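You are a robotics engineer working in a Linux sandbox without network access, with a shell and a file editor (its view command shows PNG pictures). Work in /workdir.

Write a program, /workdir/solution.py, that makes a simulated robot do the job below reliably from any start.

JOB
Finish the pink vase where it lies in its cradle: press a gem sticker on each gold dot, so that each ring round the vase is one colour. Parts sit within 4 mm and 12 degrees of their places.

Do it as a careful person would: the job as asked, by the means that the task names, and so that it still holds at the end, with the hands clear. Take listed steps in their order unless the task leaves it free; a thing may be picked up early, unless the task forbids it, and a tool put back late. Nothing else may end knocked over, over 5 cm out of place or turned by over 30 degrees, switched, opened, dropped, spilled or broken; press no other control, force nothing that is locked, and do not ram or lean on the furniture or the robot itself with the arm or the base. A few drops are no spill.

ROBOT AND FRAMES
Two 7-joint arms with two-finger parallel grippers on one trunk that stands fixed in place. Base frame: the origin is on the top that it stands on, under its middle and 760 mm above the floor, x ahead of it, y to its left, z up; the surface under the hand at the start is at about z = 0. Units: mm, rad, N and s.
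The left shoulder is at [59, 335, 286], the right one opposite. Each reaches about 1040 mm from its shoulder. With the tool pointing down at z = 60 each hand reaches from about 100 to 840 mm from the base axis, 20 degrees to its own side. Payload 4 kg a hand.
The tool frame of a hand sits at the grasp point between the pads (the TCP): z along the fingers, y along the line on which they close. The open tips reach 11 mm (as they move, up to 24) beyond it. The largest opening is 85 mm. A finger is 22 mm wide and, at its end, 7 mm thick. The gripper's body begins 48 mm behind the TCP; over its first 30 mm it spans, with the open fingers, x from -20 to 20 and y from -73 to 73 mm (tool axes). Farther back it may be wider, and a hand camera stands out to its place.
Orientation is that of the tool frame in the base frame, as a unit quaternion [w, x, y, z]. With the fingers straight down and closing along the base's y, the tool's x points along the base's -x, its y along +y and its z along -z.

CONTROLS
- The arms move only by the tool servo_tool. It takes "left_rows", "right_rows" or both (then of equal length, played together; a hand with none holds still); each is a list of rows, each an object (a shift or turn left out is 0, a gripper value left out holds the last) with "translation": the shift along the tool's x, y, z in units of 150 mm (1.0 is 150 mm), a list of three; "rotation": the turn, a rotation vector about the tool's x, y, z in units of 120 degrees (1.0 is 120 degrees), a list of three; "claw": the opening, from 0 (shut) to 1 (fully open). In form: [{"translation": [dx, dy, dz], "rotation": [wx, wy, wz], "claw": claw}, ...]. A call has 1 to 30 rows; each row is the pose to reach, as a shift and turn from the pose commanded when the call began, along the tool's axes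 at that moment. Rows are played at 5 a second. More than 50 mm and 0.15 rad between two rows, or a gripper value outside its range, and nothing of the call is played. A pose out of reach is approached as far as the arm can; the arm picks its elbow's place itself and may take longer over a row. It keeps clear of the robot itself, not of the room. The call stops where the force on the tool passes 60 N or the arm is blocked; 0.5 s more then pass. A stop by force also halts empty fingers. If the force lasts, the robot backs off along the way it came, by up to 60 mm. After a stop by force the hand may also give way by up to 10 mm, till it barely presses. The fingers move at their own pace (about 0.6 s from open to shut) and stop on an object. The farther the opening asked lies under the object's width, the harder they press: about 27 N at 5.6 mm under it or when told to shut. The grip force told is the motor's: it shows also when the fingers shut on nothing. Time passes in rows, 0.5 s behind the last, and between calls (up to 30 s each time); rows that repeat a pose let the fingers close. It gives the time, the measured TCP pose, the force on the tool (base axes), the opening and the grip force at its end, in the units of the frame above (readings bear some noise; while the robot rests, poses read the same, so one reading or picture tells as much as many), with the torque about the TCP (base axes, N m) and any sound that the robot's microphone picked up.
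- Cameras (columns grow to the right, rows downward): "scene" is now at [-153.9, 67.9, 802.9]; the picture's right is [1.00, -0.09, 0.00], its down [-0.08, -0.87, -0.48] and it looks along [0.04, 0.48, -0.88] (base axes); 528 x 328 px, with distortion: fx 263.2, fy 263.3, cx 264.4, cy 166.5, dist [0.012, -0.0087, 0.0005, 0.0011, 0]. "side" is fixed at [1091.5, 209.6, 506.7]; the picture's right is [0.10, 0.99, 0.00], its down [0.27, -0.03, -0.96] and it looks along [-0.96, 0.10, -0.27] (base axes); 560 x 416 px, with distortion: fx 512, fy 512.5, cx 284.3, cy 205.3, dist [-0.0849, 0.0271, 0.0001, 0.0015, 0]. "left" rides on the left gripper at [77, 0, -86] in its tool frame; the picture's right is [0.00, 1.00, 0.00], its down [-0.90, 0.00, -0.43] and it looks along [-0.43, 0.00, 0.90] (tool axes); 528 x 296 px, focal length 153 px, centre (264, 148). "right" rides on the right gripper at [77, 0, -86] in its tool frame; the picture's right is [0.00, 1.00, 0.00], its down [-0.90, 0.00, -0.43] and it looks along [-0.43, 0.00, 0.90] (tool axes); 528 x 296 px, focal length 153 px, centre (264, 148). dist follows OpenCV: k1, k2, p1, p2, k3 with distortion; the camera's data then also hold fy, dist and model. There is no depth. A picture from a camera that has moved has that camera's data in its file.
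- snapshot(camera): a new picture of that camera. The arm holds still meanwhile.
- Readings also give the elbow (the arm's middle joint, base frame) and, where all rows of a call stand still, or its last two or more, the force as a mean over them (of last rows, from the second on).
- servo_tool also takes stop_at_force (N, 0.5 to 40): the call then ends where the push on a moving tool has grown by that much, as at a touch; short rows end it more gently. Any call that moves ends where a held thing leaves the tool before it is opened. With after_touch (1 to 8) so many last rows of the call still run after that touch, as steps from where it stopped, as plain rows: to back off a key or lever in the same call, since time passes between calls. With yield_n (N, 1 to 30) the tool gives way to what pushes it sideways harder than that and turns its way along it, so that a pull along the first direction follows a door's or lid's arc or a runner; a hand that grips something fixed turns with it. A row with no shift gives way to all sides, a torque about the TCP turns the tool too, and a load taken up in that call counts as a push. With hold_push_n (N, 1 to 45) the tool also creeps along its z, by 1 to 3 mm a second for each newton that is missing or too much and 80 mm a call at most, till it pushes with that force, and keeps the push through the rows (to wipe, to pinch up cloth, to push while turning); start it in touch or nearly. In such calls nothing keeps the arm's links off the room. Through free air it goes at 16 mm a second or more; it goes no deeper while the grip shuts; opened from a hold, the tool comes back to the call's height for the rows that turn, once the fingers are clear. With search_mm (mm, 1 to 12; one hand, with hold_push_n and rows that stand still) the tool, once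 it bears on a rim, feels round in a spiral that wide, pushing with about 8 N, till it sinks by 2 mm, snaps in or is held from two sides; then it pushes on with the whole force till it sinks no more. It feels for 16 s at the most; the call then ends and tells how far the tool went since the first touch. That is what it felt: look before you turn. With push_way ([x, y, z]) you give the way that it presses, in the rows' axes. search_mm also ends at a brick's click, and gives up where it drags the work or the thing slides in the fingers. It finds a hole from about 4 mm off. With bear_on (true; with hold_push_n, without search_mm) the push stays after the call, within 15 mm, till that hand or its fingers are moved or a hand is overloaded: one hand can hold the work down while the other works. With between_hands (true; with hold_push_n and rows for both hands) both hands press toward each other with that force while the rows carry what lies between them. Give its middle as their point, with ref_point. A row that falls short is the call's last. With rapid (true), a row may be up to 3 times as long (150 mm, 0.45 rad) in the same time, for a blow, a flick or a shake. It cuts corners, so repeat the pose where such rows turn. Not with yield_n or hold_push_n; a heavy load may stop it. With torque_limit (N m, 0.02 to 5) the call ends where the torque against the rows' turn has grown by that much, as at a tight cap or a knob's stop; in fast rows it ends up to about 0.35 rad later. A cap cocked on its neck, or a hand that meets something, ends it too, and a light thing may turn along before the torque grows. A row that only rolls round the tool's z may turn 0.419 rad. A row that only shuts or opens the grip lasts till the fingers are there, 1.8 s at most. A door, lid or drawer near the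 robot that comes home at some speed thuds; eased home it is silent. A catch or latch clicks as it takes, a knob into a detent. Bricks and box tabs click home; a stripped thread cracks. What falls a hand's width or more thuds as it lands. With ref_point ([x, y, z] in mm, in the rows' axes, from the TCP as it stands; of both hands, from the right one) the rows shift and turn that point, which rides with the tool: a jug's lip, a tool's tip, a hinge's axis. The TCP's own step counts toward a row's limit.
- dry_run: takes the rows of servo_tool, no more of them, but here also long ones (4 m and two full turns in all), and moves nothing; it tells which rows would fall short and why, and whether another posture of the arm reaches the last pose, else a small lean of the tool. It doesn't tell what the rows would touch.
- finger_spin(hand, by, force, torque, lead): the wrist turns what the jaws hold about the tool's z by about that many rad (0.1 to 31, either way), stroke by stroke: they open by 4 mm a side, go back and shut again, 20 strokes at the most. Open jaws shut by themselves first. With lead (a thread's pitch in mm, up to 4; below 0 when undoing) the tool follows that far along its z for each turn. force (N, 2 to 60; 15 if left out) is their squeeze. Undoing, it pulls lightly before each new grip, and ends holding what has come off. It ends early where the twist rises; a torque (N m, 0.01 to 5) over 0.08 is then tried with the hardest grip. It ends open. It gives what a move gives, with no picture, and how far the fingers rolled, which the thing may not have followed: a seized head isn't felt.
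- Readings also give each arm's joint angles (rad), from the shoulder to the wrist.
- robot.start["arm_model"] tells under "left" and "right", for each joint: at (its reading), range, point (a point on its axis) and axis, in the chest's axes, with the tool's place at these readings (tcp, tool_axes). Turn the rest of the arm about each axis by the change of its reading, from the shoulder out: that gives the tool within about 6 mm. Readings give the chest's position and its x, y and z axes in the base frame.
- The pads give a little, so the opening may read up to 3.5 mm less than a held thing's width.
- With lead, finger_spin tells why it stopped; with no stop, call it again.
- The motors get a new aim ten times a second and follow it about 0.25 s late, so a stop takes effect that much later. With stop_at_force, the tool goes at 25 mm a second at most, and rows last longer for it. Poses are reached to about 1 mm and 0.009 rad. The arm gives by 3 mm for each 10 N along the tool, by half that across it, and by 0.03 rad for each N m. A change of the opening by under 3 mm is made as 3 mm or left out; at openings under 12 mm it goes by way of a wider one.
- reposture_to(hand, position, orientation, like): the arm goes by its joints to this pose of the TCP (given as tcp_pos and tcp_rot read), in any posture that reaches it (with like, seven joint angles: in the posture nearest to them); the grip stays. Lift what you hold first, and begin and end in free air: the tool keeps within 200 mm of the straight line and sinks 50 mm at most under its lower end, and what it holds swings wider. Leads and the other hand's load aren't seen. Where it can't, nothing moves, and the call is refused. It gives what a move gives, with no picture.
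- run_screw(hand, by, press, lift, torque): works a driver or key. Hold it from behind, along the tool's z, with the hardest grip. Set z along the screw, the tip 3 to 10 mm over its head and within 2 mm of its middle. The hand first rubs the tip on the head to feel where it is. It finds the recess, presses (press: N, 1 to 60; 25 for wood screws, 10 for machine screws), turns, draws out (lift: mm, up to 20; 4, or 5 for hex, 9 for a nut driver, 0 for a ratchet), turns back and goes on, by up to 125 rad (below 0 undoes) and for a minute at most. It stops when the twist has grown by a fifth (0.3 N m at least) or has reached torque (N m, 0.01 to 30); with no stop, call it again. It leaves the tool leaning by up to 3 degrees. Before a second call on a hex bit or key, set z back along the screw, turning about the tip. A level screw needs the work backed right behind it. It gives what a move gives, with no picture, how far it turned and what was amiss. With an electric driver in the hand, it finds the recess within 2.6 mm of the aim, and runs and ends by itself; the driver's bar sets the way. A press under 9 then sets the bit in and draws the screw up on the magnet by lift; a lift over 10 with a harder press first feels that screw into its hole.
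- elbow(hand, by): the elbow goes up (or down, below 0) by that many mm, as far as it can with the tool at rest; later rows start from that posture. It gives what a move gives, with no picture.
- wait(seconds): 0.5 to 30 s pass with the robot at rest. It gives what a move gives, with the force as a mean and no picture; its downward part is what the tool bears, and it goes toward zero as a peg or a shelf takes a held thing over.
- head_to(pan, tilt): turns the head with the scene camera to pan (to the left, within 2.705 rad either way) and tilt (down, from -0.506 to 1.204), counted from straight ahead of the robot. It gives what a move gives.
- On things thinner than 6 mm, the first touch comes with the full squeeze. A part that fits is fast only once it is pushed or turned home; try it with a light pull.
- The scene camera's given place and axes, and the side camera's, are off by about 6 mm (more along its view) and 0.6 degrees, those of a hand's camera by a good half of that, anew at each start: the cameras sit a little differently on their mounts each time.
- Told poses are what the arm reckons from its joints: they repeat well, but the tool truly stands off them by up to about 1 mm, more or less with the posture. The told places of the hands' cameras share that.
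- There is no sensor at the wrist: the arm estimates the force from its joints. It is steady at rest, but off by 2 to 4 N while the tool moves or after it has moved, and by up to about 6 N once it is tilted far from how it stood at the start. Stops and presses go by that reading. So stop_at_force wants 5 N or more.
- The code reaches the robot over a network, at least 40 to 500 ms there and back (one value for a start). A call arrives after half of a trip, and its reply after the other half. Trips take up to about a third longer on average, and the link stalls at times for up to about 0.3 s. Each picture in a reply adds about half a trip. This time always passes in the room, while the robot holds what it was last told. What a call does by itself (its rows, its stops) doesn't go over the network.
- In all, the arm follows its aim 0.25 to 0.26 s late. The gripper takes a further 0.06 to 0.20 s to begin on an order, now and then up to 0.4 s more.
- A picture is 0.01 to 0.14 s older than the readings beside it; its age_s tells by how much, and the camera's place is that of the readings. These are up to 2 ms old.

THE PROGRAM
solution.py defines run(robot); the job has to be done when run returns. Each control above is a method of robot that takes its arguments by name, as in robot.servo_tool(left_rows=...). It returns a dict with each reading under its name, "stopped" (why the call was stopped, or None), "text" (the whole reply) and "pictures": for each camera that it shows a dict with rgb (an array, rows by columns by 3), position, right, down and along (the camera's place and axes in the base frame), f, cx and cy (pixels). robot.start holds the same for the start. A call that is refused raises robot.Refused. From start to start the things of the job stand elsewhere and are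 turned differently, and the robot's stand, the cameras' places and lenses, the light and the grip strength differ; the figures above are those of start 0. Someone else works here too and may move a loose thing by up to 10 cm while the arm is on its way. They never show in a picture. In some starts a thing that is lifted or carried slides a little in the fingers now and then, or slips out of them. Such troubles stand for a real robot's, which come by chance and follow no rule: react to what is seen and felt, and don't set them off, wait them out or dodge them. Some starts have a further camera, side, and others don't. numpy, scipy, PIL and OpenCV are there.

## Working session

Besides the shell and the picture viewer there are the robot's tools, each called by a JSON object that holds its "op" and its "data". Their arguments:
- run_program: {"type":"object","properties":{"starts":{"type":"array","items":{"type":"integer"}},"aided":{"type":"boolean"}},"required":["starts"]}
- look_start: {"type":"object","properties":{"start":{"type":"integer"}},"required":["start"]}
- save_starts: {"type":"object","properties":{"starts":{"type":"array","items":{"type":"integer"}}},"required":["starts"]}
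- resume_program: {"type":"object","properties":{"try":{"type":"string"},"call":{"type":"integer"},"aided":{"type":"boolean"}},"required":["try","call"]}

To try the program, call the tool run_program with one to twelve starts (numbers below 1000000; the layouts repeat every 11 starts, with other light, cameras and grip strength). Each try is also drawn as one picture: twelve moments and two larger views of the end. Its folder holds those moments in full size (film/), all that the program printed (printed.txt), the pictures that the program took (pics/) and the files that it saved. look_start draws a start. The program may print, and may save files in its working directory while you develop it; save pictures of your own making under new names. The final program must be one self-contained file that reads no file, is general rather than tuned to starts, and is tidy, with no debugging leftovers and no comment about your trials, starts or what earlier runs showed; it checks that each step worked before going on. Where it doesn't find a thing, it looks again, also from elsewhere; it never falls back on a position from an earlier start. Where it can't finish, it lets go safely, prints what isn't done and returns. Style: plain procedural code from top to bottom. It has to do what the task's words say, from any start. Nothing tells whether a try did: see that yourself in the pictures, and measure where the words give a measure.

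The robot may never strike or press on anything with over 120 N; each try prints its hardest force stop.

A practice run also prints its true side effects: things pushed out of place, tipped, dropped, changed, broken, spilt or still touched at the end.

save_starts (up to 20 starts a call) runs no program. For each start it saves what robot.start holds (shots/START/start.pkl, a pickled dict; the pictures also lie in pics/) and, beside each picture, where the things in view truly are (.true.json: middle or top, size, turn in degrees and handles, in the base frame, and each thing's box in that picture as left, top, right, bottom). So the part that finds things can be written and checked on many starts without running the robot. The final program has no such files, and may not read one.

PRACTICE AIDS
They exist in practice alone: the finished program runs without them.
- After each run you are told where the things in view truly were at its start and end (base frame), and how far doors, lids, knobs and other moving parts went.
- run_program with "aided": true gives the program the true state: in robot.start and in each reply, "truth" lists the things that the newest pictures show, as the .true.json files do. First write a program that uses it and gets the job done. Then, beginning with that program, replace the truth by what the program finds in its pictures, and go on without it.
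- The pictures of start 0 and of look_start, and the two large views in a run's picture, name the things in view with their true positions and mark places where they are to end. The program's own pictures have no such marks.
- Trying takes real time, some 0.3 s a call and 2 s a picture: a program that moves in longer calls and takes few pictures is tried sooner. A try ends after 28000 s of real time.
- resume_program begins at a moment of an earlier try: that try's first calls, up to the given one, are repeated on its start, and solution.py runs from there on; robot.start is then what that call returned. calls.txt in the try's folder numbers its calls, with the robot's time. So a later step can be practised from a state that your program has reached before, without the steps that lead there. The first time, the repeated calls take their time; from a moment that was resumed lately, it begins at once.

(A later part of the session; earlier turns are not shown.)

```bash
cd /workdir/dev; sed -n 1,420p prog.py
```

```text
"""Presses a gem sticker on each gold dot of the pink vase, so that each ring is one colour."""
from contextlib import suppress
from itertools import takewhile
from types import SimpleNamespace
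import pickle  # dev

import cv2
import numpy as np
from scipy.ndimage import map_coordinates
from scipy.optimize import least_squares
from scipy.spatial.transform import Rotation

UP = np.array([0.0, 0.0, 1.0])

# The hand and the arm (mm). Places on the hand are in tool axes, with the fingers shut.
FINGER_CORNER = np.array([11.0, 0.0, 24.0])  # the fingers' end on the camera's side
SEEN_TIP = np.array([8.4, 0.0, 23.5])  # where the rounded fingertips end in a picture
CAMERA_PLACE = np.array([77.0, 0.0, -86.0])
CAMERA_AXES = Rotation.from_euler("zy", [90, -25.5], degrees=True).as_matrix()  # right, down, along
WRIST_PLACE = np.array([0.0, 0.0, -310.0])
HAND_EDGES = [(11, 22, 24), (-11, 22, 24), (11, 48, -20), (-11, 48, -20), (20, 73, -48), (-20, 73, -48),
              (100, 25, -86), (-45, 25, -130)]  # x, half the width along y, z
HAND_POINTS = np.array([(x, y, z) for x, half, z in HAND_EDGES for y in np.linspace(-half, half, 7)])
FINGER_POINTS = np.array([(x, y, z) for x in np.linspace(-11, 11, 9) for y in (-21, -18, -14, 14, 18, 21)
                          for z in (12, 16, 20, 24)])  # on the opened fingers
BASE_RADIUS = 50.0
LEAST_FOLD = 258.0  # the wrist cannot come much nearer to the shoulder than this
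MOUNT_DOUBT = np.array([3, 3, 5, 0.007, 0.007, 0.007])  # how far the camera may sit off its told place
POSE_DOUBT = 0.7  # how far the hand may stand off its told place
POST_ROOM = 150.0  # kept free round the head's post if possible
REACH = 650.0
PARK_HEIGHT = 380.0
SAFE_HEIGHT = 165.0
SWING_RADIUS = 105.0
SWING_LEAN = np.radians(32)
SURVEY_RADIUS = 140.0  # the hand looks round no nearer to the arm's base than this
LEANS = np.radians(np.arange(20, 39, 2))  # how far the wrist may lean with a gem
HOVER = 35.0
OPEN = 29.0
LIGHT_SQUEEZE = 0.9  # how far under a gem's width a light grip is told to go

# The work (mm).
VASE_RADIUS = 42.0
VASE_TOP = 106.0
VASE_BOX = np.array([110.0, 55.0, 118.0])  # half the length, half the width and the height, with cradle and gems
SIDE_ROWS = np.radians([-67.5, 67.5])  # how far round from the top the nearest finished rows of gems run
TILE_TOP = 9.0
GEM_WIDTHS = (18.4, 21.0)
CROWN = [(5.5, 9.9), (6.7, 9.9), (11.4, 5.3)]  # heights and radii of a gem's coloured part
BASE = [(0.7, 9.6)]  # the mirror-like part under it
FACETS = [(6.2, 8.8), (9.0, 6.5), (11.4, 3.0)]  # where its colour is read
GRIP_HEIGHT = 1.5  # how high over the ground the fingers shut on a gem
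BARELY_HELD = 4.0  # a gem that stands out this far beyond the fingers has nearly slid out of them
IN_HAND_TRUST = 0.4  # the weight of a held gem's picture against the place where it was taken

PALE = 4.4  # the log brightness that parts the gems' tiles from the table
ROUND = np.linspace(0, 2 * np.pi, 32, endpoint=False)
CIRCLE = np.column_stack([np.cos(ROUND), np.sin(ROUND)])


class Trouble(Exception):
    """A step did not work."""


class Short(Trouble):
    """The arm did not reach a pose."""


class Slipped(Trouble):
    """The gem has left the fingers."""


class Missing(Trouble):
    """A thing is not where it was seen."""


# ---------------------------------------------------------------- geometry

def length(vector):
    return np.linalg.norm(vector, axis=-1)


def unit(vector):
    return vector / length(vector)


def across(vector, normal):
    """The part of a vector that lies in the plane with this normal."""
    return vector - normal * (vector @ normal)[..., None]


def turn(axis, angle):
    return Rotation.from_rotvec(np.asarray(axis) * angle).as_matrix()


def plane_axes(normal):
    first = unit(across(np.array([0.0, 1.0, 0.0]), normal))
    return np.array([first, np.cross(normal, first)])


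def grid(normal, reach, step):
    ticks = np.arange(-reach, reach + step / 2, step)
    return np.stack(np.meshgrid(ticks, ticks), -1) @ plane_axes(normal)


def gather(points, reach):
    """Groups points that lie together; returns the indices of each group."""
    groups = []
    for index, point in enumerate(points):
        near = [group for group in groups if length(points[group].mean(0) - point) < reach]
        if near:
            near[0].append(index)
        else:
            groups.append([index])
    return groups


def tool_axes(normal, out, lean):
    """Fingers toward a surface, the camera on the side `out`, the wrist leaning that way."""
    out = unit(across(out, normal))
    x = out * np.cos(lean) - normal * np.sin(lean)
    z = -out * np.sin(lean) - normal * np.cos(lean)
    return np.column_stack([x, np.cross(z, x), z])


def pose_over(foot, normal, out, lean):
    """The pose with the fingers either side of a gem at `foot`, their ends on the surface."""
    axes = tool_axes(normal, out, lean)
    overlap = max(1.2 / np.tan(lean), 2.0)
    return foot + unit(across(out, normal)) * overlap - axes @ FINGER_CORNER, axes


def shifted(pose, shift):
    return pose[0] + shift, pose[1]


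def outward(arm, point):
    return unit(across(point - arm.shoulder, UP))


def radius_of(arm, points):
    return length(across(points - arm.shoulder, UP))


def bearing(arm, point):
    return np.arctan2(*(point - arm.shoulder)[1::-1])


def off_base(arm, point, radius):
    """A point, moved away from the arm's base to this radius if it is nearer."""
    return point + outward(arm, point) * max(radius - radius_of(arm, point), 0)


def within_reach(arm, point):
    own_side = point[1] * np.sign(arm.shoulder[1]) > 40
    return own_side and BASE_RADIUS < radius_of(arm, point) < REACH and abs(bearing(arm, point)) < 2.3


def within_fold(arm, pose):
    return length(pose[0] + pose[1] @ WRIST_PLACE - arm.shoulder) >= LEAST_FOLD


def unfolded(arm, pose):
    """A pose in free air, leaned outward as far as the arm needs."""
    place, axes = pose
    step = turn(np.cross(UP, outward(arm, place)), 0.02)
    for _ in range(40):
        if within_fold(arm, (place, axes)):
            break
        axes = step @ axes
    return place, axes


def least_lean(arm, foot, normal, out):
    """The smallest lean at which the arm reaches a place so near to its base, or None."""
    for lean in LEANS:
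        pose = pose_over(foot, normal, out, lean)
        if within_fold(arm, pose) and within_fold(arm, shifted(pose, normal * 45)):
            return lean
    return None


def gap_to_vase(vase, points):
    local = (points - across(vase.top, UP)) @ np.column_stack([vase.axis, np.cross(UP, vase.axis), UP])
    return length(np.maximum(np.abs(local) - VASE_BOX, 0))


def on_wall(vase, along, angle):
    """A place on the vase's wall, so far along it and round from its top."""
    normal = turn(vase.axis, angle) @ UP
    return SimpleNamespace(foot=vase.top + vase.axis * along + (normal - UP) * VASE_RADIUS, normal=normal)


def room(arm, vase, pose):
    """How far the hand keeps from the vase and from the arm's own base."""
    points = pose[0] + HAND_POINTS @ pose[1].T
    return min(gap_to_vase(vase, points).min(), radius_of(arm, points).min() - BASE_RADIUS)


def plan_grasp(arm, vase, foot, least):
    """The side and lean with which to take a gem: with room for the hand, and as upright as may be."""
    options = []
    for yaw in np.radians(np.arange(-105, 106, 15)):
        out = turn(UP, yaw) @ outward(arm, foot)
        lean = least_lean(arm, foot, UP, out)
        if lean is not None:
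            lean = max(lean, least)
            place, axes = pose_over(foot, UP, out, lean)
            to_post = min(length((place + axes @ part)[:2]) for part in (CAMERA_PLACE, WRIST_PLACE))
            if room(arm, vase, (place, axes)) > 6:
                options.append((lean + 0.1 * abs(yaw) + 0.01 * max(POST_ROOM - to_post, 0), out, lean))
    if not options:
        raise Missing("a gem lies where the hand cannot take it")
    return min(options, key=lambda option: option[0])[1:]


def gap_to_gem(gem, points):
    height, radius = (points - gem.foot) @ gem.normal, length(across(points - gem.foot, gem.normal))
    (rim_height, rim), (top, _) = CROWN[1:]
    return np.max([radius - rim, (radius - rim + height - rim_height) * 0.7, height - top], axis=0).min()


def plan_grasp_on_vase(arm, vase, gem, least):
    """The side and lean with which the fingers fit between a stray gem on the vase and its neighbours."""
    others = gem.neighbours + [on_wall(vase, along, angle) for along in range(-80, 81, 8) for angle in SIDE_ROWS]
    options = []
    for yaw in np.radians(np.arange(-105, 106, 15)):
        out = turn(gem.normal, yaw) @ vase.axis
        for lean in LEANS[LEANS >= least]:
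            place, axes = pose_over(gem.foot, gem.normal, out, lean)
            gap = min([gap_to_gem(other, place + FINGER_POINTS @ axes.T) for other in others] + [2.0])
            to_base = radius_of(arm, place + HAND_POINTS @ axes.T).min() - BASE_RADIUS
            if gap > -4 and to_base > 6 and axes[2, 2] < -0.5 and within_fold(arm, (place, axes)):
                options.append((lean + 0.1 * abs(yaw) - gap, out, lean))
    if not options:
        raise Missing("a gem lies on the vase where the hand cannot take it")
    return min(options, key=lambda option: option[0])[1:]


# ---------------------------------------------------------------- moving

def make_arm(robot, hand):
    joints = np.array(robot.start["arm_model"][hand]["point"]) + robot.start["chest position"]
    arm = SimpleNamespace(robot=robot, hand=hand, reply=robot.start, mount=np.zeros(6), taken_at=None,
                          shoulder=np.append(joints[0, :2], joints[1, 2]))
    arm.aim = measured_pose(arm)
    return arm


def reading(arm, name):
    return np.array(arm.reply[f"{arm.hand}_{name}"])


def measured_pose(arm):
    return reading(arm, "tcp_pos"), Rotation.from_quat(np.roll(reading(arm, "tcp_rot"), -1)).as_matrix()


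def play(arm, poses, opening=None):
    """Plays one row for each pose, with the fingers told to an opening (mm), or to one for each row.

    The rows are rounded as the robot rounds them, so that `arm.aim` stays the pose it is told to hold.
    """
    claws = [{} if width is None else {"claw": float(width) / 85} for width in np.broadcast_to(opening, len(poses))]
    for first in range(0, len(poses), 30):
        place, axes = arm.aim
        steps = [((axes.T @ (p - place)).round(1), Rotation.from_matrix(axes.T @ r).as_rotvec().round(3))
                 for p, r in poses[first:first + 30]]
        rows = [{"translation": (shift / 150).tolist(), "rotation": (twist / np.radians(120)).tolist(), **claw}
                for (shift, twist), claw in zip(steps, claws[first:])]
        arm.reply = arm.robot.servo_tool(**{f"{arm.hand}_rows": rows})
        arm.aim = place + axes @ steps[-1][0], axes @ turn(steps[-1][1], 1)
        extra = [x for x in arm.reply['text'].split('\n') if not x.startswith(('left_', 'right_', 'clock', 'chest', 'head', 'truth', 'left joints', 'right joints'))]  # dev
        if extra: log(arm, 'TEXT', extra)  # dev
        if arm.reply["stopped"]:
            arm.aim = measured_pose(arm)
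            kind = Slipped if "left the tool" in arm.reply["stopped"] else Trouble
            raise kind(f"the arm was stopped: {arm.reply['stopped']}")
        if "out of reach" in arm.reply["text"]:
            arm.aim = measured_pose(arm)
            raise Short("the arm fell short of a pose")


def line(start, goal, step=25.0, sweep=0.135):
    """Poses on the straight way to a goal, at most `step` mm and `sweep` rad apart."""
    twist = Rotation.from_matrix(start[1].T @ goal[1]).as_rotvec()
    count = int(np.ceil(max(length(goal[0] - start[0]) / step, length(twist) / sweep, 1)))
    return [(start[0] + (goal[0] - start[0]) * share, start[1] @ turn(twist, share))
            for share in np.arange(1, count + 1) / count]


def move(arm, goal, opening=None, step=25.0, rest=1):
    """Goes straight to a pose and rests there for some rows."""
    play(arm, line(arm.aim, goal, step) + [goal] * rest, opening)


def approach(arm, goal):
    """Goes as near to a pose as the arm gets."""
    with suppress(Short):
        move(arm, goal)


def set_fingers(arm, opening):
    play(arm, [arm.aim] * 4, opening)


def raised(arm, pose, height):
    place = off_base(arm, pose[0], SWING_RADIUS)
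    return place + UP * max(height - place[2], 0), pose[1]


def tucked(arm, angle, height):
    """The pose close to the arm's base in which the hand swings round it."""
    out = turn(UP, angle)[:, 0]
    return across(arm.shoulder, UP) + out * SWING_RADIUS + UP * height, tool_axes(UP, out, SWING_LEAN)


def way_to(arm, goal, height=SAFE_HEIGHT):
    """Poses that lead to a goal at some height or more, tightly round the front of the arm's base."""
    stops = [raised(arm, arm.aim, height), raised(arm, goal, height)]
    start, end = bearing(arm, arm.aim[0]), bearing(arm, goal[0])
    if abs(end - start) > 1.0:
        stops[1:1] = [tucked(arm, angle, height) for angle in np.linspace(start, end, int(abs(end - start) / 0.13) + 2)]
    poses = [arm.aim]
    for stop in stops + [goal]:
        for pose in line(poses[-1], unfolded(arm, stop)):
            poses += line(poses[-1], unfolded(arm, pose), 45.0, 0.145)
    return poses[1:] + [goal] * 2


def take_posture(arm, spot):
    """Brings the hand high over the way to a spot, with the elbow up and the camera facing outward."""
    approach(arm, raised(arm, arm.aim, PARK_HEIGHT))
    log(arm, 'POSTURE', reading(arm, 'joint angles'))  # dev
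    angle = np.clip(bearing(arm, spot), -1.1, 1.1)
    out = turn(UP, angle)[:, 0]
    place, axes = across(arm.shoulder, UP) + out * 320 + UP * 330, tool_axes(UP, out, 0)
    arm.reply = arm.robot.reposture_to(hand=arm.hand, position=place.tolist(),
                                       orientation=np.roll(Rotation.from_matrix(axes).as_quat(), 1).tolist(),
                                       like=[-np.sign(arm.shoulder[1]) * angle, 0.1, 0, 1.7, 0, 1.35, 0])
    arm.aim = place, axes
    if arm.reply["stopped"] or length(measured_pose(arm)[0] - place) > 10:
        arm.aim = measured_pose(arm)
        raise Trouble("the arm did not reach its working posture")


def travel(arm, goal, opening=None):
    """Goes to a pose in free air, with the elbow kept up."""
    try:
        play(arm, way_to(arm, goal), opening)
    except Short:
        take_posture(arm, arm.aim[0])
        play(arm, way_to(arm, goal), opening)
    log(arm, 'travel miss %.1f' % length(measured_pose(arm)[0] - goal[0]), goal[0].round(), reading(arm, 'joint angles').round(1))  # dev
    if length(measured_pose(arm)[0] - goal[0]) > 2:
        arm.aim = measured_pose(arm)[0], arm.aim[1]
        move(arm, goal, rest=2)
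    if 0.9 < abs(reading(arm, "joint angles")[2]) < 2.0:
        arm.reply = arm.robot.elbow(hand=arm.hand, by=300)


def park(arm):
    """Puts a hand high and straight ahead of its shoulder, out of the other's way."""
    approach(arm, raised(arm, arm.aim, PARK_HEIGHT))
    place, axes = arm.aim
    swing = turn(UP, -bearing(arm, place))
    approach(arm, (arm.shoulder + swing @ (place - arm.shoulder), swing @ axes))


def height_over(arm, pose, normal):
    return (measured_pose(arm)[0] - pose[0]) @ normal


def push_down(arm, pose, normal, start, step, force):
    """Lowers the hand in steps from `start` above a pose until it pushes so hard; returns its height then."""
    move(arm, shifted(pose, normal * start), step=12, rest=2)
    free = reading(arm, "contact_force") @ normal
    o = ['%.1f:%.1f' % (start, height_over(arm, pose, normal))]  # dev
    for height in start - step * np.arange(1, 16):
        move(arm, shifted(pose, normal * height))
        o.append('%.1f' % (reading(arm, "contact_force") @ normal - free))  # dev
        if reading(arm, "contact_force") @ normal - free > force:
            log(arm, 'push', *o, '%.1f:%.1f' % (height, height_over(arm, pose, normal)))  # dev
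            return height_over(arm, pose, normal)
    raise Missing("no surface was felt")


def settle(arm, pose, normal, height):
    """Brings the hand to a height above a pose, making up for what the arm lags."""
    aim = height
    for _ in range(4):
        move(arm, shifted(pose, normal * aim), step=8, rest=2)
        miss = height_over(arm, pose, normal) - height
        if abs(miss) < 0.35:
            break
        aim -= miss
    log(arm, 'settle %.1f %.1f %.1f' % (height, aim, miss))  # dev


def holds_gem(arm):
    return GEM_WIDTHS[0] / 2 < reading(arm, "width") < GEM_WIDTHS[1]


def grip_rim(arm):
    """Shuts the fingers on a gem; unless they have it by its rim, they open again and False is returned."""
    with suppress(Slipped):
        set_fingers(arm, 0)
    log(arm, 'grip', reading(arm, 'width'))  # dev
    if GEM_WIDTHS[0] < reading(arm, "width") < GEM_WIDTHS[1]:
        return True
    set_fingers(arm, OPEN)
    return False


# ---------------------------------------------------------------- pictures

def make_view(picture):
    """A picture with its camera's data, and its colours as logarithms."""
    return SimpleNamespace(logs=np.log(picture["rgb"].astype(np.float32) + 8), place=np.array(picture["position"]),
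                           axes=np.column_stack([picture["right"], picture["down"], picture["along"]]),
                           focal=picture["f"], centre=np.array([picture["cx"], picture["cy"]]))
```

```bash
cd /workdir/dev; sed -n 420,800p prog.py
```

```text
                           focal=picture["f"], centre=np.array([picture["cx"], picture["cy"]]))


def remounted(view, error):
    """The view with the error of the camera's mount (a shift and a turn) taken out."""
    return SimpleNamespace(**{**vars(view), "place": view.place + view.axes @ error[:3],
                              "axes": view.axes @ turn(error[3:], 1)})


def look(arm):
    """A view from the hand's camera, placed by the hand's own pose."""
    reply = arm.robot.snapshot(camera=arm.hand)
    SHOTS.append(dict(pic=reply['pictures'][arm.hand], truth=reply.get('truth'), pose=measured_pose(arm), mount=arm.mount.copy(), tag=[f.name for f in __import__('traceback').extract_stack() if f.name not in ('look', 'look_at_gem')][-1], clock=arm.reply['clock'], own=(reply.get(arm.hand + '_tcp_pos'), reply.get(arm.hand + '_tcp_rot'))))  # dev
    view = make_view(reply["pictures"][arm.hand])
    place, axes = measured_pose(arm)
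    view.place, view.axes = place + axes @ CAMERA_PLACE, axes @ CAMERA_AXES
    return remounted(view, arm.mount)


def look_at(arm, point, out, distance, yaw=0, roll=0, lean=0, back=0):
    """A view from above a point (angles in degrees), or from as near to there as the arm gets."""
    normal = turn(out, np.radians(roll)) @ UP
    axes = tool_axes(normal, turn(UP, np.radians(yaw)) @ out, np.radians(lean))
    try:
        travel(arm, unfolded(arm, (point + normal * distance - out * back, axes)))
    except Short:
        set_fingers(arm, None)
    return look(arm)


def head_views(robot):
    """Views from the head: as it stands, and then turned to either side."""
    yield make_view(robot.snapshot(camera="scene")["pictures"]["scene"])
    pan = robot.start["head pan, tilt"][0]
    for other in (pan + 0.3, pan - 0.4, 0.0, -pan, pan):
        robot.head_to(pan=other, tilt=1.05)
        yield make_view(robot.snapshot(camera="scene")["pictures"]["scene"])


def project(view, points):
    local = (points - view.place) @ view.axes
    return view.centre + view.focal * local[..., :2] / np.maximum(local[..., 2:], 1e-3)


def on_plane(view, pixels, point, normal):
    """Where the rays through some pixels meet a plane."""
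    rays = (pixels - view.centre) / view.focal @ view.axes[:, :2].T + view.axes[:, 2]
    return view.place + rays * ((point - view.place) @ normal / (rays @ normal))[..., None]


def sample(view, pixels):
    """The log colours at some pixels; not a number outside the picture."""
    places = [pixels[..., 1], pixels[..., 0]]
    return np.stack([map_coordinates(view.logs[..., k], places, order=1, cval=np.nan) for k in range(3)], -1)


def tint(logs):
    """Red and blue against green, which leaves the brightness out."""
    return logs[..., [0, 2]] - logs[..., 1:2]


def red_and_blue(logs):
    return np.moveaxis(tint(logs), -1, 0)


def is_pink(logs):
    red, blue = red_and_blue(logs)
    return ((red + blue > 0.08) & (red > 0.06) & (red < 0.65) & (blue > -0.25) & (blue < 0.6 * red + 0.03)
            & (logs[..., 0] > 3.7))


def is_vivid(logs):
    """Green, blue or purple, as the coloured gems are."""
    red, blue = red_and_blue(logs)
    return ((red < -0.3) | (blue > 0.35)) & (logs.max(-1) > 3.9)


def hue(logs):
    """The middle colour of some samples as a point on the unit circle, or zero if it is white."""
    middle = np.nanmedian(tint(logs), axis=0)
    return unit(middle) if length(middle) > 0.28 else np.zeros(2)


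def same_colour(one, other):
    return length(one - other) < 0.6


def smooth(view):
    return cv2.GaussianBlur(view.logs, (0, 0), 0.6)


def grown(mask, pixels):
    return cv2.dilate(mask.astype(np.uint8), np.ones((2 * pixels + 1,) * 2, np.uint8)) > 0


def patches(mask, least):
    """Each connected patch of a mask that has at least so many pixels."""
    count, labels, stats, _ = cv2.connectedComponentsWithStats(mask.astype(np.uint8))
    return [labels == label for label in range(1, count) if stats[label, cv2.CC_STAT_AREA] >= least]


def pixels_of(mask):
    return np.argwhere(mask)[:, ::-1].astype(float)


def patch_on_level(view, patch, height):
    """The middle of a patch that lies at some height, and about how many mm2 it covers."""
    middle = on_plane(view, pixels_of(patch).mean(0), UP * height, UP)
    depth = max((middle - view.place) @ view.axes[:, 2], 0)
    return middle, patch.sum() * (depth / view.focal) ** 2


# ---------------------------------------------------------------- finding the vase and its dots

def vases_in(view):
    """Pink patches that may be the vase, with their middles; those that have gems beside them first."""
    logs = smooth(view)
    magenta = tint(logs).sum(-1)
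    pink = is_pink(logs) & (magenta > np.median(magenta[length(tint(logs)) < 0.25]) + 0.14)
    pink = cv2.morphologyEx(pink.astype(np.uint8), cv2.MORPH_OPEN, np.ones((3, 3)))
    gem_pixels = 2 * int(10 * view.focal / (view.place[2] - VASE_TOP)) + 1
    pink = cv2.morphologyEx(pink, cv2.MORPH_CLOSE, np.ones((gem_pixels, gem_pixels)))
    vivid = is_vivid(view.logs)
    found = []
    for patch in patches(pink, 20):
        middle, area = patch_on_level(view, patch, VASE_TOP - 15)
        if 1500 < area < 30000:
            found.append((vivid[grown(patch, 4)].mean(), area, across(middle, UP) + UP * VASE_TOP, patch))
    return [entry[2:] for entry in sorted(found, key=lambda entry: entry[:2], reverse=True)]


def centre_on_vase(arm, spot):
    """Looks down near a spot until the vase is under the hand; returns its top and the way it lies."""
    height = spot[2]
    for distance in (190, 150, 150):
        view = look_at(arm, spot, outward(arm, spot), distance)
        near = [(top, patch) for top, patch in vases_in(view) if length(top - spot) < 200 and within_reach(arm, top)]
        if not near:
            break
        top, patch = near[0]
        if distance == 150 and length(top - spot) < 40:
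            places = on_plane(view, pixels_of(patch), UP * (VASE_TOP - 15), UP)
            outline = cv2.minAreaRect(places[:, :2].astype(np.float32))
            (x, y), sides, angle = outline
            axis = turn(UP, np.radians(angle + 90 * (sides[1] > sides[0])))[:, 0]
            return np.array([x, y, height]), axis * np.sign(axis @ outward(arm, top))
        spot = top
    raise Missing("the vase does not show under the hand")


def dot_pixels(view):
    """The middles of the gold spots that have pink all round them, or pink overexposed to white."""
    logs = smooth(view)
    pink = is_pink(logs) | ((logs[..., 0] > np.log(250)) & (logs[..., 2] > np.log(215)))
    red, blue = red_and_blue(logs)
    share = cv2.blur(pink.astype(np.float32), (21, 21))
    yellowness = cv2.blur(blue * pink, (21, 21)) / np.maximum(share, 0.01) - blue
    found = []
    for patch in patches((yellowness > 0.19) & (red > 0.03) & (share > 0.2), 3):
        rim = grown(patch, 2) & ~grown(patch, 1)
        if patch.sum() < 500 and pink[rim].mean() > 0.8 and yellowness[patch].max() > 0.26:
            found.append(np.average(pixels_of(patch), 0, yellowness[patch] - 0.15))
    return np.reshape(found, (-1, 2))


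def fingertip_pixel(views, guess):
    """Where the slit between the shut fingers ends in the picture: they alone are dark in all views."""
    light = np.exp(np.max([view.logs.mean(-1) for view in views], axis=0))
    column, row = np.round(guess).astype(int)
    fall = -np.diff(light[row - 16:row + 17, column - 3:column + 4].mean(1))
    top = row - 15.5 + peak(fall)
    band = light[int(top) + 2:int(top) + 5, column - 13:column + 14].mean(0)
    return np.array([column - 13 + peak(np.sort(band)[6] - band), top])


def peak(values):
    """Where a row of values is highest, to a fraction of a step."""
    near = np.abs(np.arange(len(values)) - values.argmax()) <= 1
    return np.average(np.flatnonzero(near), weights=np.maximum(values[near], 1e-6))


def measure_dots(views, tip):
    """Fits the dots' places and the error of the camera's mount to all views at once.

    `tip` is where the fingers ended in the last view, or None if the mount is known already.
    """
    sights = [(number, pixel) for number, view in enumerate(views) for pixel in dot_pixels(view)]
    rough = np.array([on_plane(views[number], pixel, UP * (VASE_TOP - 3), UP) for number, pixel in sights])
    groups = [group for group in gather(rough, 11.0) if len({sights[k][0] for k in group}) >= 3]
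    if not groups:
        return np.zeros((0, 3)), np.zeros(6)
    doubt = np.concatenate([MOUNT_DOUBT * (1e-3 if tip is None else 1), np.full(3 * len(views), POSE_DOUBT)])
    tip_pixel = None if tip is None else fingertip_pixel(views, project(views[-1], tip))

    def misfit(unknown):
        sways = unknown[6:len(doubt)].reshape(-1, 3)
        true_views = [remounted(view, unknown[:6]) for view in views]
        errors = [(project(true_views[sights[k][0]], dot + sways[sights[k][0]]) - sights[k][1]) / 0.2
                  for dot, group in zip(unknown[len(doubt):].reshape(-1, 3), groups) for k in group]
        if tip is not None:
            errors.append((project(true_views[-1], tip) - tip_pixel) / 0.05)
        return np.concatenate(errors + [unknown[:len(doubt)] / doubt])

    start = np.concatenate([0 * doubt] + [rough[group].mean(0) for group in groups])
    fit = least_squares(misfit, start, loss="soft_l1", f_scale=3, x_scale="jac")
    LOG.append(('BA', len(groups), [len(g) for g in groups], 'rms %.2f' % (0.2 * np.sqrt(np.mean(fit.fun[:-len(doubt)] ** 2))), fit.x[:3], fit.x[3:6] * 57.3, tip_pixel, 'sway %.1f' % abs(fit.x[6:len(doubt)]).max()))  # dev
    return fit.x[len(doubt):].reshape(-1, 3), fit.x[:6]


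def fit_axis(dots, top, axis):
    """The vase's axis, as a point and a direction, from the dots on it and its rough place."""
    side = np.cross(UP, axis)

    def axis_for(unknown):
        return top + side * unknown[0] + UP * (unknown[1] - VASE_RADIUS), turn(UP, unknown[2]) @ axis

    def misfit(unknown):
        centre, way = axis_for(unknown)
        return np.append((length(across(dots - centre, way)) - VASE_RADIUS) / 0.3, unknown / [4, 1, 0.05])

    return axis_for(least_squares(misfit, np.zeros(3), loss="soft_l1", x_scale="jac").x)


def ring_colour(views, centre, axis):
    """The colour of the gems that already sit round a point on the vase's axis."""
    normals = np.array([turn(axis, angle) @ UP for angle in np.radians(np.arange(-90, 91, 2))])
    places = centre + normals * (VASE_RADIUS + 7)
    samples = []
    for view in views:
        sight = across(view.place - places, axis)
        facing = (sight * normals).sum(1) > 0.5 * length(sight)
        samples += [sample(view, project(view, places[facing] + axis * shift)) for shift in (-3, 0, 3)]
    samples = np.vstack(samples)
    vivid = is_vivid(samples)
    return hue(samples[vivid]) if vivid.mean() > 0.006 else np.zeros(2)


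def survey_vase(arm, spot):
    """The vase near a spot: its top, and its bare dots from the arm's base outward, each with its ring's colour."""
    take_posture(arm, spot)
    set_fingers(arm, 0)
    top, axis = centre_on_vase(arm, spot)
    views = [look_at(arm, top, axis, 150, back=25),
             look_at(arm, top, axis, 110, yaw=55, back=10),
             look_at(arm, top, axis, 100, roll=30, lean=10, back=35),
             look_at(arm, top, axis, 75, lean=20, back=15),
             look_at(arm, top, axis, 100, roll=-30, lean=10, back=35),
             look_at(arm, top, axis, 110, yaw=-55, back=10)]
    arm.reply = arm.robot.wait(seconds=0.5)
    place, axes = measured_pose(arm)
    take_posture(arm, top)
    dots, error = measure_dots(views, None if arm.mount.any() else place + axes @ SEEN_TIP)
    arm.mount = arm.mount + error
    views = [remounted(view, error) for view in views]
    log(arm, 'rough', top, axis)  # dev
    centre, axis = fit_axis(dots, top, axis)
    log(arm, 'fine', centre, axis, *(LOG.pop() if LOG else []))  # dev
    sites = []
    for dot in sorted(dots, key=lambda dot: dot @ axis):
        radial = across(dot - centre, axis)
        if abs(length(radial) - VASE_RADIUS) < 3:
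            sites.append(SimpleNamespace(dot=dot, normal=unit(radial), axis=axis,
                                         colour=ring_colour(views, dot - radial, axis)))
            log(arm, 'site', dot, unit(radial), '%.1f' % length(radial), sites[-1].colour)  # dev
    return SimpleNamespace(top=centre + UP * VASE_RADIUS, axis=axis, sites=sites, views=views)


def find_vase(robot, arms):
    """Finds the vase and brings the nearer hand to it; returns that arm and the vase."""
    for view in head_views(robot):
        for spot, _ in vases_in(view)[:3]:
            arm, other = sorted(arms, key=lambda arm: length(arm.shoulder - spot))
            if within_reach(arm, spot):
                park(other)
                with suppress(Missing):
                    vase = survey_vase(arm, spot)
                    if vase.sites:
                        return arm, vase
                take_posture(arm, spot)
    raise Trouble("no pink vase with gold dots was found")


# ---------------------------------------------------------------- finding gems

def circles(foot, normal, rims):
    """Points on some circles of a gem, each given by its height and radius."""
    return np.vstack([foot + normal * height + radius * CIRCLE @ plane_axes(normal) for height, radius in rims])


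def outline(view, foot, normal, rims):
    """Pixels on the outline of a gem, one for each direction of CIRCLE."""
    pixels = project(view, circles(foot, normal, rims))
    return pixels[np.argmax(pixels @ CIRCLE.T, axis=0)]


def edge_worth(colour_step, light_step):
    """How much the steps in colour and in brightness across a line make it an edge, from 0 to 3."""
    return np.nan_to_num(2 * np.tanh(length(tint(colour_step)) / 0.35) + np.tanh(np.abs(light_step.mean(-1)) / 0.12))


def outline_score(view, foot, normal, shifts):
    """How well a gem's outline fits the picture at each of some shifts from `foot`."""
    middle = foot + normal * 6
    moved = (project(view, middle + shifts) - project(view, middle))[:, None]
    steps = []
    for rims, gap in ((CROWN, 1.2), (CROWN + BASE, 0.9)):
        edge = outline(view, foot, normal, rims) + moved
        steps.append(sample(view, edge - CIRCLE * gap) - sample(view, edge + CIRCLE * gap))
    return edge_worth(*steps).mean(1)


def facets_of(views, foot, normal):
    return np.vstack([sample(view, project(view, circles(foot, normal, FACETS))) for view in views])


def fit_gem(views, foot, normal, reach, step=0.5):
    """The gem whose outline best fits the views near `foot`: its place, colour and the score of the fit.

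    Glare may whiten most of a coloured gem, so a few vivid facets decide its colour.
    """
    shifts = grid(normal, reach, step).reshape(-1, 3)
    scores = np.mean([outline_score(view, foot, normal, shifts) for view in views], axis=0)
    foot = foot + np.average(shifts, 0, np.exp(20 * scores / max(scores.max(), 0.1)))
    facets = facets_of(views, foot, normal)
    vivid = is_vivid(facets)
    colour = hue(facets[vivid] if vivid.mean() > 0.02 else facets)
    return SimpleNamespace(foot=foot, normal=normal, colour=colour, score=scores.max())


def is_white(colour):
    return not colour.any()


def least_score(colour):
    """A coloured gem shows a far clearer outline than a white one."""
    return 0.55 if is_white(colour) else 1.8


def ring_round(view, foot):
    """The log colours of the level surface round a gem."""
    return sample(view, project(view, circles(foot, UP, [(0, 17)])))


def clutter(rings):
    """How many edges there are on some rings round a place: the corners and patterns of other things have many."""
    steps = rings - np.roll(rings, 1, axis=1)
    return edge_worth(steps, steps).mean()


def roundness(view, places):
    """For a level grid of places a millimetre apart: how much a gem's rim shows round each."""
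    flat = cv2.GaussianBlur(sample(view, project(view, places + UP * 4)), (0, 0), 0.7)
    total = 0
    for way in CIRCLE[::2]:
        inner, outer, far = (np.roll(flat, -np.round(way * radius).astype(int), (1, 0)) for radius in (8.3, 11.9, 15.5))
        total += (edge_worth(inner - outer, inner - outer) - edge_worth(far - outer, far - outer)) / 16
    return total


def gems_in(views, spot):
    """The gems that lie round a spot, at its height; each is the surer the better its ground suits that height."""
    places = spot + grid(UP, 130, 1)
    score = np.mean([roundness(view, places) for view in views], axis=0)
    peaks = (score == cv2.dilate(score, np.ones((17, 17)))) & (score > 0.15)
    gems = []
    for place in places[peaks]:
        showing = [view for view in views if np.isfinite(ring_round(view, place)).all()]
        if len(showing) >= 2:
            gem = fit_gem(showing, fit_gem(showing, place, UP, 7.5, 1.5).foot, UP, 2)
            rings = np.array([ring_round(view, gem.foot) for view in showing])
            edges, on_tile = clutter(rings), np.nanmedian(rings) > PALE
            gem.sureness = gem.score - edges + 0.3 * (on_tile == (spot[2] > 0))
            most_edges = min(0.35, 0.42 * gem.score) if is_white(gem.colour) else gem.score - 1.6
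            if gem.score > max(least_score(gem.colour), 0.6 if on_tile else 1.0) and edges < most_edges:
                gems.append(gem)
    return gems


def tiles_in(view):
    """The middles of groups of small vivid spots on a pale ground, the largest groups first."""
    ground = np.log(cv2.medianBlur(np.exp(view.logs).clip(1, 255).astype(np.uint8), 15).astype(np.float32))
```

```bash
cd /workdir/dev; sed -n 800,1200p prog.py
```

```text
    ground = np.log(cv2.medianBlur(np.exp(view.logs).clip(1, 255).astype(np.uint8), 15).astype(np.float32))
    red, blue = red_and_blue(view.logs - ground)
    vivid = (np.hypot(red, blue) > 0.3) & ((red < -0.15) | (blue > 0.3))
    pale = (length(tint(ground)) < 0.3) & (ground.mean(-1) > PALE)
    spots = [patch_on_level(view, patch, TILE_TOP + 7) for patch in patches(vivid & pale & ~grown(is_pink(smooth(view)), 0), 3)]
    spots = np.array([middle for middle, area in spots if 80 < area < 600]).reshape(-1, 3)
    return [spots[group] for group in sorted(gather(spots, 110), key=len, reverse=True)]


def is_new(gem, gems):
    return all(length(gem.foot - other.foot) > 18 for other in gems)


def survey_spot(arm, vase, spot):
    """The loose gems round a spot, on a tile or on the table."""
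    out = outward(arm, spot)
    spot = off_base(arm, across(spot, UP), SURVEY_RADIUS)
    views = [look_at(arm, spot, out, 150, yaw=50, back=20),
             look_at(arm, spot, out, 165, back=20),
             look_at(arm, spot, out, 150, yaw=-50, back=20)]
    found = gems_in(views, spot + UP * TILE_TOP) + gems_in(views, spot)
    gems = []
    for gem in sorted(found, key=lambda gem: gem.sureness, reverse=True):
        if gap_to_vase(vase, gem.foot) > 0 and is_new(gem, gems):
            gems.append(gem)
            log(arm, 'gem', gem.foot, gem.colour, '%.2f %.2f' % (gem.score, gem.sureness))  # dev
    return gems


def lacking(colour, gems, sites):
    """Whether there are fewer gems of a colour than dots for it."""
    return sum(same_colour(gem.colour, colour) for gem in gems) < sum(same_colour(site.colour, colour) for site in sites)


def in_work_area(arm, vase, tiles, point):
    """Whether a point is by the arm's base, the vase or a tile; farther off stand things that the hand could hit."""
    return within_reach(arm, point) and (radius_of(arm, point) < 145 or gap_to_vase(vase, across(point, UP)) < 110
                                         or any(length(across(point - tile, UP)) < 150 for tile in tiles))


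def likely_spots(arm, vase, tiles, first, gems):
    """Where to look for gems: at some spots first, where the head sees any, by those found so far, round the vase.

    The tiles that the head finds on the way are added to `tiles`.
    """
    yield from first + tiles
    for view in head_views(arm.robot):
        for spots in tiles_in(view):
            spots = spots[length(spots - vase.top) > 170]
            if len(spots):
                middle = (spots.min(0) + spots.max(0)) / 2
                if len(spots) > 1:
                    tiles.append(middle)
                yield middle
    yield from [gem.foot for gem in gems]
    side = np.cross(UP, vase.axis)
    yield from (vase.top + way for way in (side * 135, -side * 135, vase.axis * 190))
    yield arm.shoulder - vase.axis * SURVEY_RADIUS


def find_gems(arm, vase, tiles, first):
    """Looks for loose gems until there is one for each bare dot, or no place is left to look."""
    gems, seen = [], []
    for spot in likely_spots(arm, vase, tiles, first, gems):
        if in_work_area(arm, vase, tiles, spot) and all(length((spot - other)[:2]) > 60 for other in seen):
            seen.append(spot)
            log(arm, 'spot', spot)  # dev
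            found = survey_spot(arm, vase, spot)
            on_tile = [gem.foot for gem in found if gem.foot[2] > 0 and not is_white(gem.colour)]
            if on_tile:
                tiles.append(np.mean(on_tile, axis=0))
            gems += [gem for gem in found if in_work_area(arm, vase, tiles, gem.foot) and is_new(gem, gems)]
            if not any(lacking(site.colour, gems, vase.sites) for site in vase.sites):
                break
    return sorted(gems, key=lambda gem: gem.sureness, reverse=True)


def fit_on_vase(vase, point, reach, step):
    """The gem that best fits the views of the vase, on its wall near a point; it scores less for pink facets."""
    radial = across(point - vase.top + UP * VASE_RADIUS, vase.axis)
    normal = unit(radial)
    foot = point - radial + normal * VASE_RADIUS
    facing = sorted(vase.views, key=lambda view: unit(foot - view.place) @ normal)[:3]
    gem = fit_gem(facing, foot, normal, reach, step)
    gem.score -= is_pink(facets_of(facing, gem.foot, normal)).mean()
    return gem


def gems_on(vase):
    """The gems on top of the vase, between its side rows."""
    rough = [fit_on_vase(vase, on_wall(vase, along, angle).foot, 7.5, 1.5)
             for along in range(-78, 79, 12) for angle in np.radians(range(-75, 76, 15))]
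    gems = []
    for gem in sorted(rough, key=lambda gem: gem.score, reverse=True):
        if gem.score > (1.1 if is_white(gem.colour) else 1.7) and is_new(gem, gems):
            gems.append(fit_on_vase(vase, gem.foot, 3, 0.5))
    return [gem for gem in gems if gem.normal[2] > 0.55]


def strays_on(vase, dots, loose):
    """Gems that lie on the vase where no dot was, if there are too few loose ones of their colour."""
    gems = gems_on(vase)
    for gem in gems:
        gem.neighbours = [other for other in gems if other is not gem]
    return [gem for gem in gems if lacking(gem.colour, loose, vase.sites) and length(dots - gem.foot).min() > 5]


# ---------------------------------------------------------------- handling a gem

def hover_over_gem(arm, vase, gem, least):
    """Brings the open fingers over a gem and measures it from there; returns the pose and lean to take it.

    A white gem shows too faintly in one view to be placed far from where the survey had it.
    """
    for _ in range(3):
        out, lean = plan_grasp(arm, vase, gem.foot, least)
        travel(arm, shifted(pose_over(gem.foot, UP, out, lean), UP * HOVER), OPEN)
        seen = fit_gem([look(arm)], gem.foot, UP, 1.5 if is_white(gem.colour) else 7)
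        log(arm, 'hover', seen.foot - gem.foot, seen.colour, '%.2f' % seen.score, 'lean %.0f' % np.degrees(lean), 'true', off(seen.foot, UP, out))  # dev
        if seen.score < least_score(gem.colour) or not same_colour(seen.colour, gem.colour):
            break
        shift, gem.foot = length(seen.foot - gem.foot), seen.foot
        if shift < 5:
            return pose_over(gem.foot, UP, out, lean), lean
    raise Missing("a gem is not where it was seen")


def take(arm, pose, normal, start):
    """Feels for the ground beside a gem, shuts the fingers just over it and lifts; returns whether they have the gem."""
    arm.taken_at = pose
    height = push_down(arm, pose, normal, start, 1.0, 4.0)
    if height < 3:
        settle(arm, pose, normal, height + GRIP_HEIGHT)
        if grip_rim(arm):
            move(arm, shifted(pose, normal * 25), step=10)
            return True
    move(arm, shifted(pose, normal * HOVER), step=10)
    return False


def pick(arm, vase, gem, site):
    """Takes a gem by its rim, off the table, a tile or the vase; returns the lean at which the hand holds it."""
    least = least_lean(arm, site.dot, site.normal, site.axis)
    if least is None:
        raise Trouble("a dot lies out of the hand's reach")
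    if gap_to_vase(vase, gem.foot) == 0:
        out, lean = plan_grasp_on_vase(arm, vase, gem, least)
        log(arm, 'stray', gem.foot, gem.normal, '%.2f' % gem.score, out, np.degrees(lean))  # dev
        pose = pose_over(gem.foot, gem.normal, out, lean)
        travel(arm, shifted(pose, gem.normal * HOVER), OPEN)
        look(arm)  # dev
        if take(arm, pose, gem.normal, 11.0):
            return lean
    else:
        for _ in range(3):
            pose, lean = hover_over_gem(arm, vase, gem, least)
            if take(arm, pose, UP, 3.0):
                return lean
    raise Missing("a gem could not be taken")


def let_go(arm):
    """Draws the hand back and frees it; a gem that it still holds goes back to where it was taken."""
    with suppress(Slipped):
        place, axes = arm.aim
        approach(arm, unfolded(arm, (place + unit(UP - axes[:, 2]) * 25, axes)))
        if holds_gem(arm):
            pose = arm.taken_at
            travel(arm, shifted(pose, UP * HOVER))
            settle(arm, pose, UP, push_down(arm, pose, UP, 7.0, 1.0, 4.0) + 0.5)
            set_fingers(arm, OPEN)
    approach(arm, unfolded(arm, raised(arm, arm.aim, SAFE_HEIGHT)))


def over_dot(site, lean):
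    return shifted(pose_over(site.dot, site.normal, site.axis, lean), site.normal * HOVER)


def carry_to_vase(arm, vase, goal):
    """Carries the gem low as far as there is room: from there it would not roll away if it slipped."""
    with suppress(Short):
        play(arm, list(takewhile(lambda pose: room(arm, vase, pose) > 15, way_to(arm, goal, arm.aim[0][2]))))
    log(arm, 'low to', arm.aim[0].round(), reading(arm, 'joint angles').round(1))  # dev


def dots_near(view, dot, normal):
    dots = on_plane(view, dot_pixels(view), dot, normal)
    return dots[length(dots - dot) < 5]


def hover_over_dot(arm, site, lean):
    """Brings the gem over its dot; returns the view from there, and the dot's place.

    Where glare hides the dot, it is looked for from higher up.
    """
    views = []
    for rise in (0, 25, 50, 75):
        travel(arm, shifted(over_dot(site, lean), site.normal * rise))
        if not holds_gem(arm):
            raise Slipped("the gem is no longer in the fingers")
        views.append(look(arm))
        dots = dots_near(views[-1], site.dot, site.normal)
        log(arm, 'dot', *[d - site.dot for d in dots])  # dev
        if len(dots):
            return views[0], dots[0]
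    raise Missing("a dot is not where it was seen")


def offset_in_hand(view, site, stand_out):
    """How far along the vase the held gem sat off its place in the view from over the dot."""
    foot = site.dot + site.normal * (HOVER - stand_out)
    return (fit_gem([view], foot, site.normal, 5).foot - foot) @ site.axis


def press_and_open(arm, pose, normal, height):
    """Presses the gem on in a light grip and opens while still sinking, so that the fingers do not peel it off.

    A gem that is barely held is kept pressed from the first touch on, and the grip is not eased.
    """
    sinking = [shifted(pose, normal * level) for level in np.linspace(height + 0.5, min(height, 2.0) - 3, 8)]
    try:
        if height < BARELY_HELD:
            light = reading(arm, "width") - LIGHT_SQUEEZE
            move(arm, shifted(pose, normal * (height + 1.8)))
            move(arm, shifted(pose, normal * (height + 1.0)), light, rest=3)
            play(arm, sinking + sinking[-1:], [light] * 5 + [OPEN] * 4)
        else:
            play(arm, sinking[2:] + sinking[-1:], [0] * 3 + [OPEN] * 4)
    except Slipped:
        play(arm, sinking[-1:] * 4, OPEN)


def look_at_gem(arm, dot, normal):
    """A view of the gem that has been put on a dot."""
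    view = look(arm)
    if len(dots_near(view, dot, normal)):
        raise Slipped("the gem did not stay on the vase")
    return view


def take_again(arm, dot, site, lean, height):
    """Takes the gem that lies between the open fingers off the vase; returns how far it sits off its place in them.

    The fingers follow it only to the camera's side: behind them they would reach the next gem.
    """
    for lower in (0, 0.8, 1.6):
        miss = (fit_gem([look_at_gem(arm, dot, site.normal)], dot, site.normal, 7).foot - dot) @ site.axis
        pose = pose_over(dot + site.axis * max(miss, 0), site.normal, site.axis, lean)
        settle(arm, pose, site.normal, height - lower)
        if grip_rim(arm):
            move(arm, shifted(pose, site.normal * (height + 8)), step=2)
            return min(miss, 0)
    raise Slipped("the gem could not be taken again")


def stick(arm, site, lean):
    """Sticks the held gem on its dot, and takes it off again until it holds there.

    A gem that has not stuck slides down against the lower finger when the fingers open.
    """
    normal, side = site.normal, np.cross(site.normal, site.axis)
    offset = 0.0
    for attempt in range(8):
        view, dot = hover_over_dot(arm, site, lean)
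        height = push_down(arm, pose_over(dot - site.axis * offset, normal, site.axis, lean), normal, 7.0, 0.8, 4.0)
        log(arm, 'held %.1f prior %.1f' % (offset_in_hand(view, site, height), offset))  # dev
        if height < BARELY_HELD:
            offset += IN_HAND_TRUST * (offset_in_hand(view, site, height) - offset)
        pose = pose_over(dot - site.axis * offset, normal, site.axis, lean)
        press_and_open(arm, pose, normal, height)
        near = look_at_gem(arm, dot, normal)
        slide = (fit_gem([near], dot, normal, 7).foot - measured_pose(arm)[0]) @ side
        log(arm, 'released h %.1f slide %.1f' % (height, slide), 'true', off(dot, normal, site.axis))  # dev
        if abs(slide) < 2.0:
            move(arm, shifted(pose, normal * 16), step=6)
            move(arm, shifted(pose, normal * HOVER), rest=2)
            far = look_at_gem(arm, dot, normal)
            gem = fit_gem([near, far], dot, normal, 6)
            log(arm, 'done %.1f %.1f %.2f' % ((gem.foot - dot) @ side, (gem.foot - dot) @ site.axis, fit_gem([far], gem.foot, normal, 1.5).score), 'true', off(dot, normal, site.axis))  # dev
            if fit_gem([far], gem.foot, normal, 1.5).score < least_score(site.colour):
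                raise Slipped("the gem did not stay on the vase")
            if length(gem.foot - dot) < 3.0 + 0.1 * attempt:
                return
            move(arm, shifted(pose, normal * 16))
            settle(arm, pose, normal, 2.0)
        offset = take_again(arm, dot, site, lean, np.clip(height + 0.2, 0, 1.6))
    raise Trouble("a gem does not stick")


# ---------------------------------------------------------------- the job

def fill_sites(arm, vase, gems):
    """Sets a gem on each bare dot for which there is one."""
    for site in vase.sites:
        for gem in [gem for gem in gems if same_colour(gem.colour, site.colour)]:
            log(arm, 'GEM', gem.foot, site.dot)  # dev
            gems = [other for other in gems if other is not gem]
            try:
                lean = pick(arm, vase, gem, site)
            except Missing as trouble:
                print(f"Left for later: {trouble}.")
                log(arm, 'TROUBLE', trouble)  # dev
                continue
            carry_to_vase(arm, vase, over_dot(site, lean))
            stick(arm, site, lean)
            vase.sites = [other for other in vase.sites if other is not site]
            break


def finish_vase(arm, vase):
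    """Fills the bare dots and surveys the vase again until none is left; returns how many are still bare."""
    dots, tiles, mishaps = np.array([site.dot for site in vase.sites]), [], []
    if len(dots) < 11: dots = np.array([(x + (85 if dots[0, 1] > 0 else 15), (434.5 + 23.5 * k) * np.sign(dots[0, 1]), 102.7) for k in range(7) for x in (-16.1, 16.1)])  # dev
    for _ in range(6):
        try:
            loose = find_gems(arm, vase, tiles, mishaps)
            fill_sites(arm, vase, strays_on(vase, dots, loose))
            fill_sites(arm, vase, loose)
        except Trouble as trouble:
            print(f"Looking again: {trouble}.")
            log(arm, 'TROUBLE', trouble)  # dev
            mishaps.insert(0, measured_pose(arm)[0])
            let_go(arm)
        vase = survey_vase(arm, vase.top)
        if not vase.sites:
            break
    return len(vase.sites)


def run(robot):
    arms = [make_arm(robot, hand) for hand in ("left", "right")]
    try:
        bare = finish_vase(*find_vase(robot, arms))
        print(f"Not done: {bare} gold dots are still bare." if bare else "Done: each gold dot has its gem.")
    except (Trouble, robot.Refused) as trouble:
        print(f"Not done: the vase is unfinished, because {trouble}.")
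        for arm in arms:
            with suppress(Trouble, robot.Refused):
                let_go(arm)
    pickle.dump(SHOTS, open('shots.pkl', 'wb'))  # dev


SHOTS, LOG, FILE = [], [], []  # dev
def log(arm, *words):  # dev
    np.set_printoptions(precision=2, suppress=True, linewidth=200)  # dev
    if not FILE: FILE.append(open('log.txt', 'w'))  # dev
    print('%.0f' % arm.reply['clock'], '#%d' % (len(SHOTS) - 1), *words, file=FILE[0], flush=True)  # dev
def off(foot, normal, axis=None):  # dev
    T = [np.array(t['centre']) - normal * 5.35 - foot for t in SHOTS[-1]['truth'] or [] if t['name'] == 'gem sticker']  # dev
    if not T: return None  # dev
    d = min(T, key=length)  # dev
    return d if axis is None else np.array([d @ np.cross(normal, axis), d @ axis, d @ normal])  # dev
```

```bash
cd /workdir; grep "site" runs/037_start165/log.txt | head -12; ls runs/037_start166 runs/037_start166/pics | head -30; cat dev/droptest.py; cat dev/sh.py
```

```text
47 #7 site [ 99.16 431.65 106.37] [ 0.39 -0.    0.92] 42.0 [0.6 0.8]
47 #7 site [ 99.3  455.6  106.43] [ 0.39 -0.    0.92] 42.1 [-0.79  0.62]
47 #7 site [ 99.38 479.47 106.29] [ 0.39 -0.    0.92] 41.9 [-0.83 -0.55]
47 #7 site [ 66.65 503.51 106.37] [-0.39  0.    0.92] 42.0 [0. 0.]
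47 #7 site [ 99.47 503.51 106.33] [ 0.39 -0.    0.92] 42.0 [0. 0.]
47 #7 site [ 66.7  527.42 106.21] [-0.39  0.    0.92] 41.9 [-0.83 -0.56]
47 #7 site [ 99.62 527.32 106.18] [ 0.39 -0.    0.92] 41.9 [-0.83 -0.56]
47 #7 site [ 66.76 551.49 106.36] [-0.39  0.    0.92] 42.0 [-0.78  0.62]
47 #7 site [ 99.68 551.41 106.37] [ 0.39 -0.    0.92] 42.0 [-0.79  0.62]
47 #7 site [ 66.85 575.49 106.39] [-0.39  0.    0.92] 42.1 [0.6 0.8]
47 #7 site [ 99.68 575.49 106.57] [ 0.39 -0.    0.92] 42.2 [0.6 0.8]
177 #23 site [ 99.22 431.93 106.83] [ 0.39 -0.    0.92] 42.0 [0.59 0.81]
runs/037_start166:
calls.txt
film
film.png
log.txt
pics
printed.txt
shots.pkl
solution.py

runs/037_start166/pics:
000_left.json
000_left.png
000_right.json
000_right.png
000_scene.json
000_scene.png
000_side.json
000_side.png
001_scene.json
001_scene.png
011_right.json
011_right.png
013_right.json
013_right.png
016_right.json
016_right.png
018_right.json
018_right.png
022_right.json


# ---- practice harness: one gem is let go on its way over the vase
_stick, _fill, _run = stick, fill_sites, run
STATE = dict(n=0, fills=0)
class Enough(Trouble): pass
def stick(arm, site, lean):
    STATE['n'] += 1
    if STATE['n'] == STATE['at']:
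        travel(arm, over_dot(site, lean))
        r = STATE['rng']
        n = turn(site.axis, r.uniform(-0.25, 0.15) * np.sign(np.cross(UP, site.normal) @ site.axis)) @ site.normal
        foot = site.dot + (n - site.normal) * 42 + site.axis * r.uniform(0, 14)
        h = r.uniform(2, 5)
        move(arm, shifted(pose_over(foot, n, site.axis, lean), n * h), step=8, rest=3)
        log(arm, 'DROP at', foot, h)
        with suppress(Slipped):
            set_fingers(arm, 24)
        set_fingers(arm, 32)
        move(arm, shifted(arm.aim, n * 25), step=3)
        with suppress(Slipped):
            set_fingers(arm, OPEN)
        raise Slipped('let go')
    _stick(arm, site, lean)
def fill_sites(arm, vase, gems):
    STATE['fills'] += 1
    if STATE['fills'] == 4:
        log(arm, 'LOOSE', len(gems), 'SITES', len(vase.sites))
        if len(gems) >= len(vase.sites): raise KeyError
    if STATE['fills'] == 6:
        log(arm, 'LOOSE', len(gems), 'SITES', len(vase.sites))
        raise KeyError
    if STATE['fills'] == 4: return
    _fill(arm, vase, gems)
def run(robot):
    STATE['rng'] = np.random.default_rng(int(abs(robot.start['pictures']['scene']['position'][2]) * 1000))
    STATE['at'] = int(STATE['rng'].integers(1, 7))
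    with suppress(KeyError):
        _run(robot)
    pickle.dump(SHOTS, open('shots.pkl', 'wb'))
import pickle,sys,cv2,numpy as np
# usage: sh.py RUN ncols scale crop(x0,y0,x1,y1|-) idx...
S=pickle.load(open(sys.argv[1]+'/shots.pkl','rb')); nc=int(sys.argv[2]); sc=float(sys.argv[3])
cr=None if sys.argv[4]=='-' else [int(v) for v in sys.argv[4].split(',')]
sel=[]
for a in sys.argv[5:]:
    sel+= [int(a)%len(S)] if a.lstrip('-').isdigit() else [i for i,s in enumerate(S) if s['tag']==a]
ims=[]
for i in sel:
    im=np.ascontiguousarray(S[i]['pic']['rgb'][...,::-1])
    if cr: im=im[cr[1]:cr[3],cr[0]:cr[2]]
    im=cv2.resize(im,None,fx=sc,fy=sc,interpolation=cv2.INTER_CUBIC); cv2.putText(im,f"{i} {S[i]['tag']}",(3,14),0,.5,(0,255,255),1); ims.append(im)
while len(ims)%nc: ims.append(ims[0]*0)
cv2.imwrite('/workdir/dev/z.png',np.vstack([np.hstack(ims[i:i+nc]) for i in range(0,len(ims),nc)]))
```

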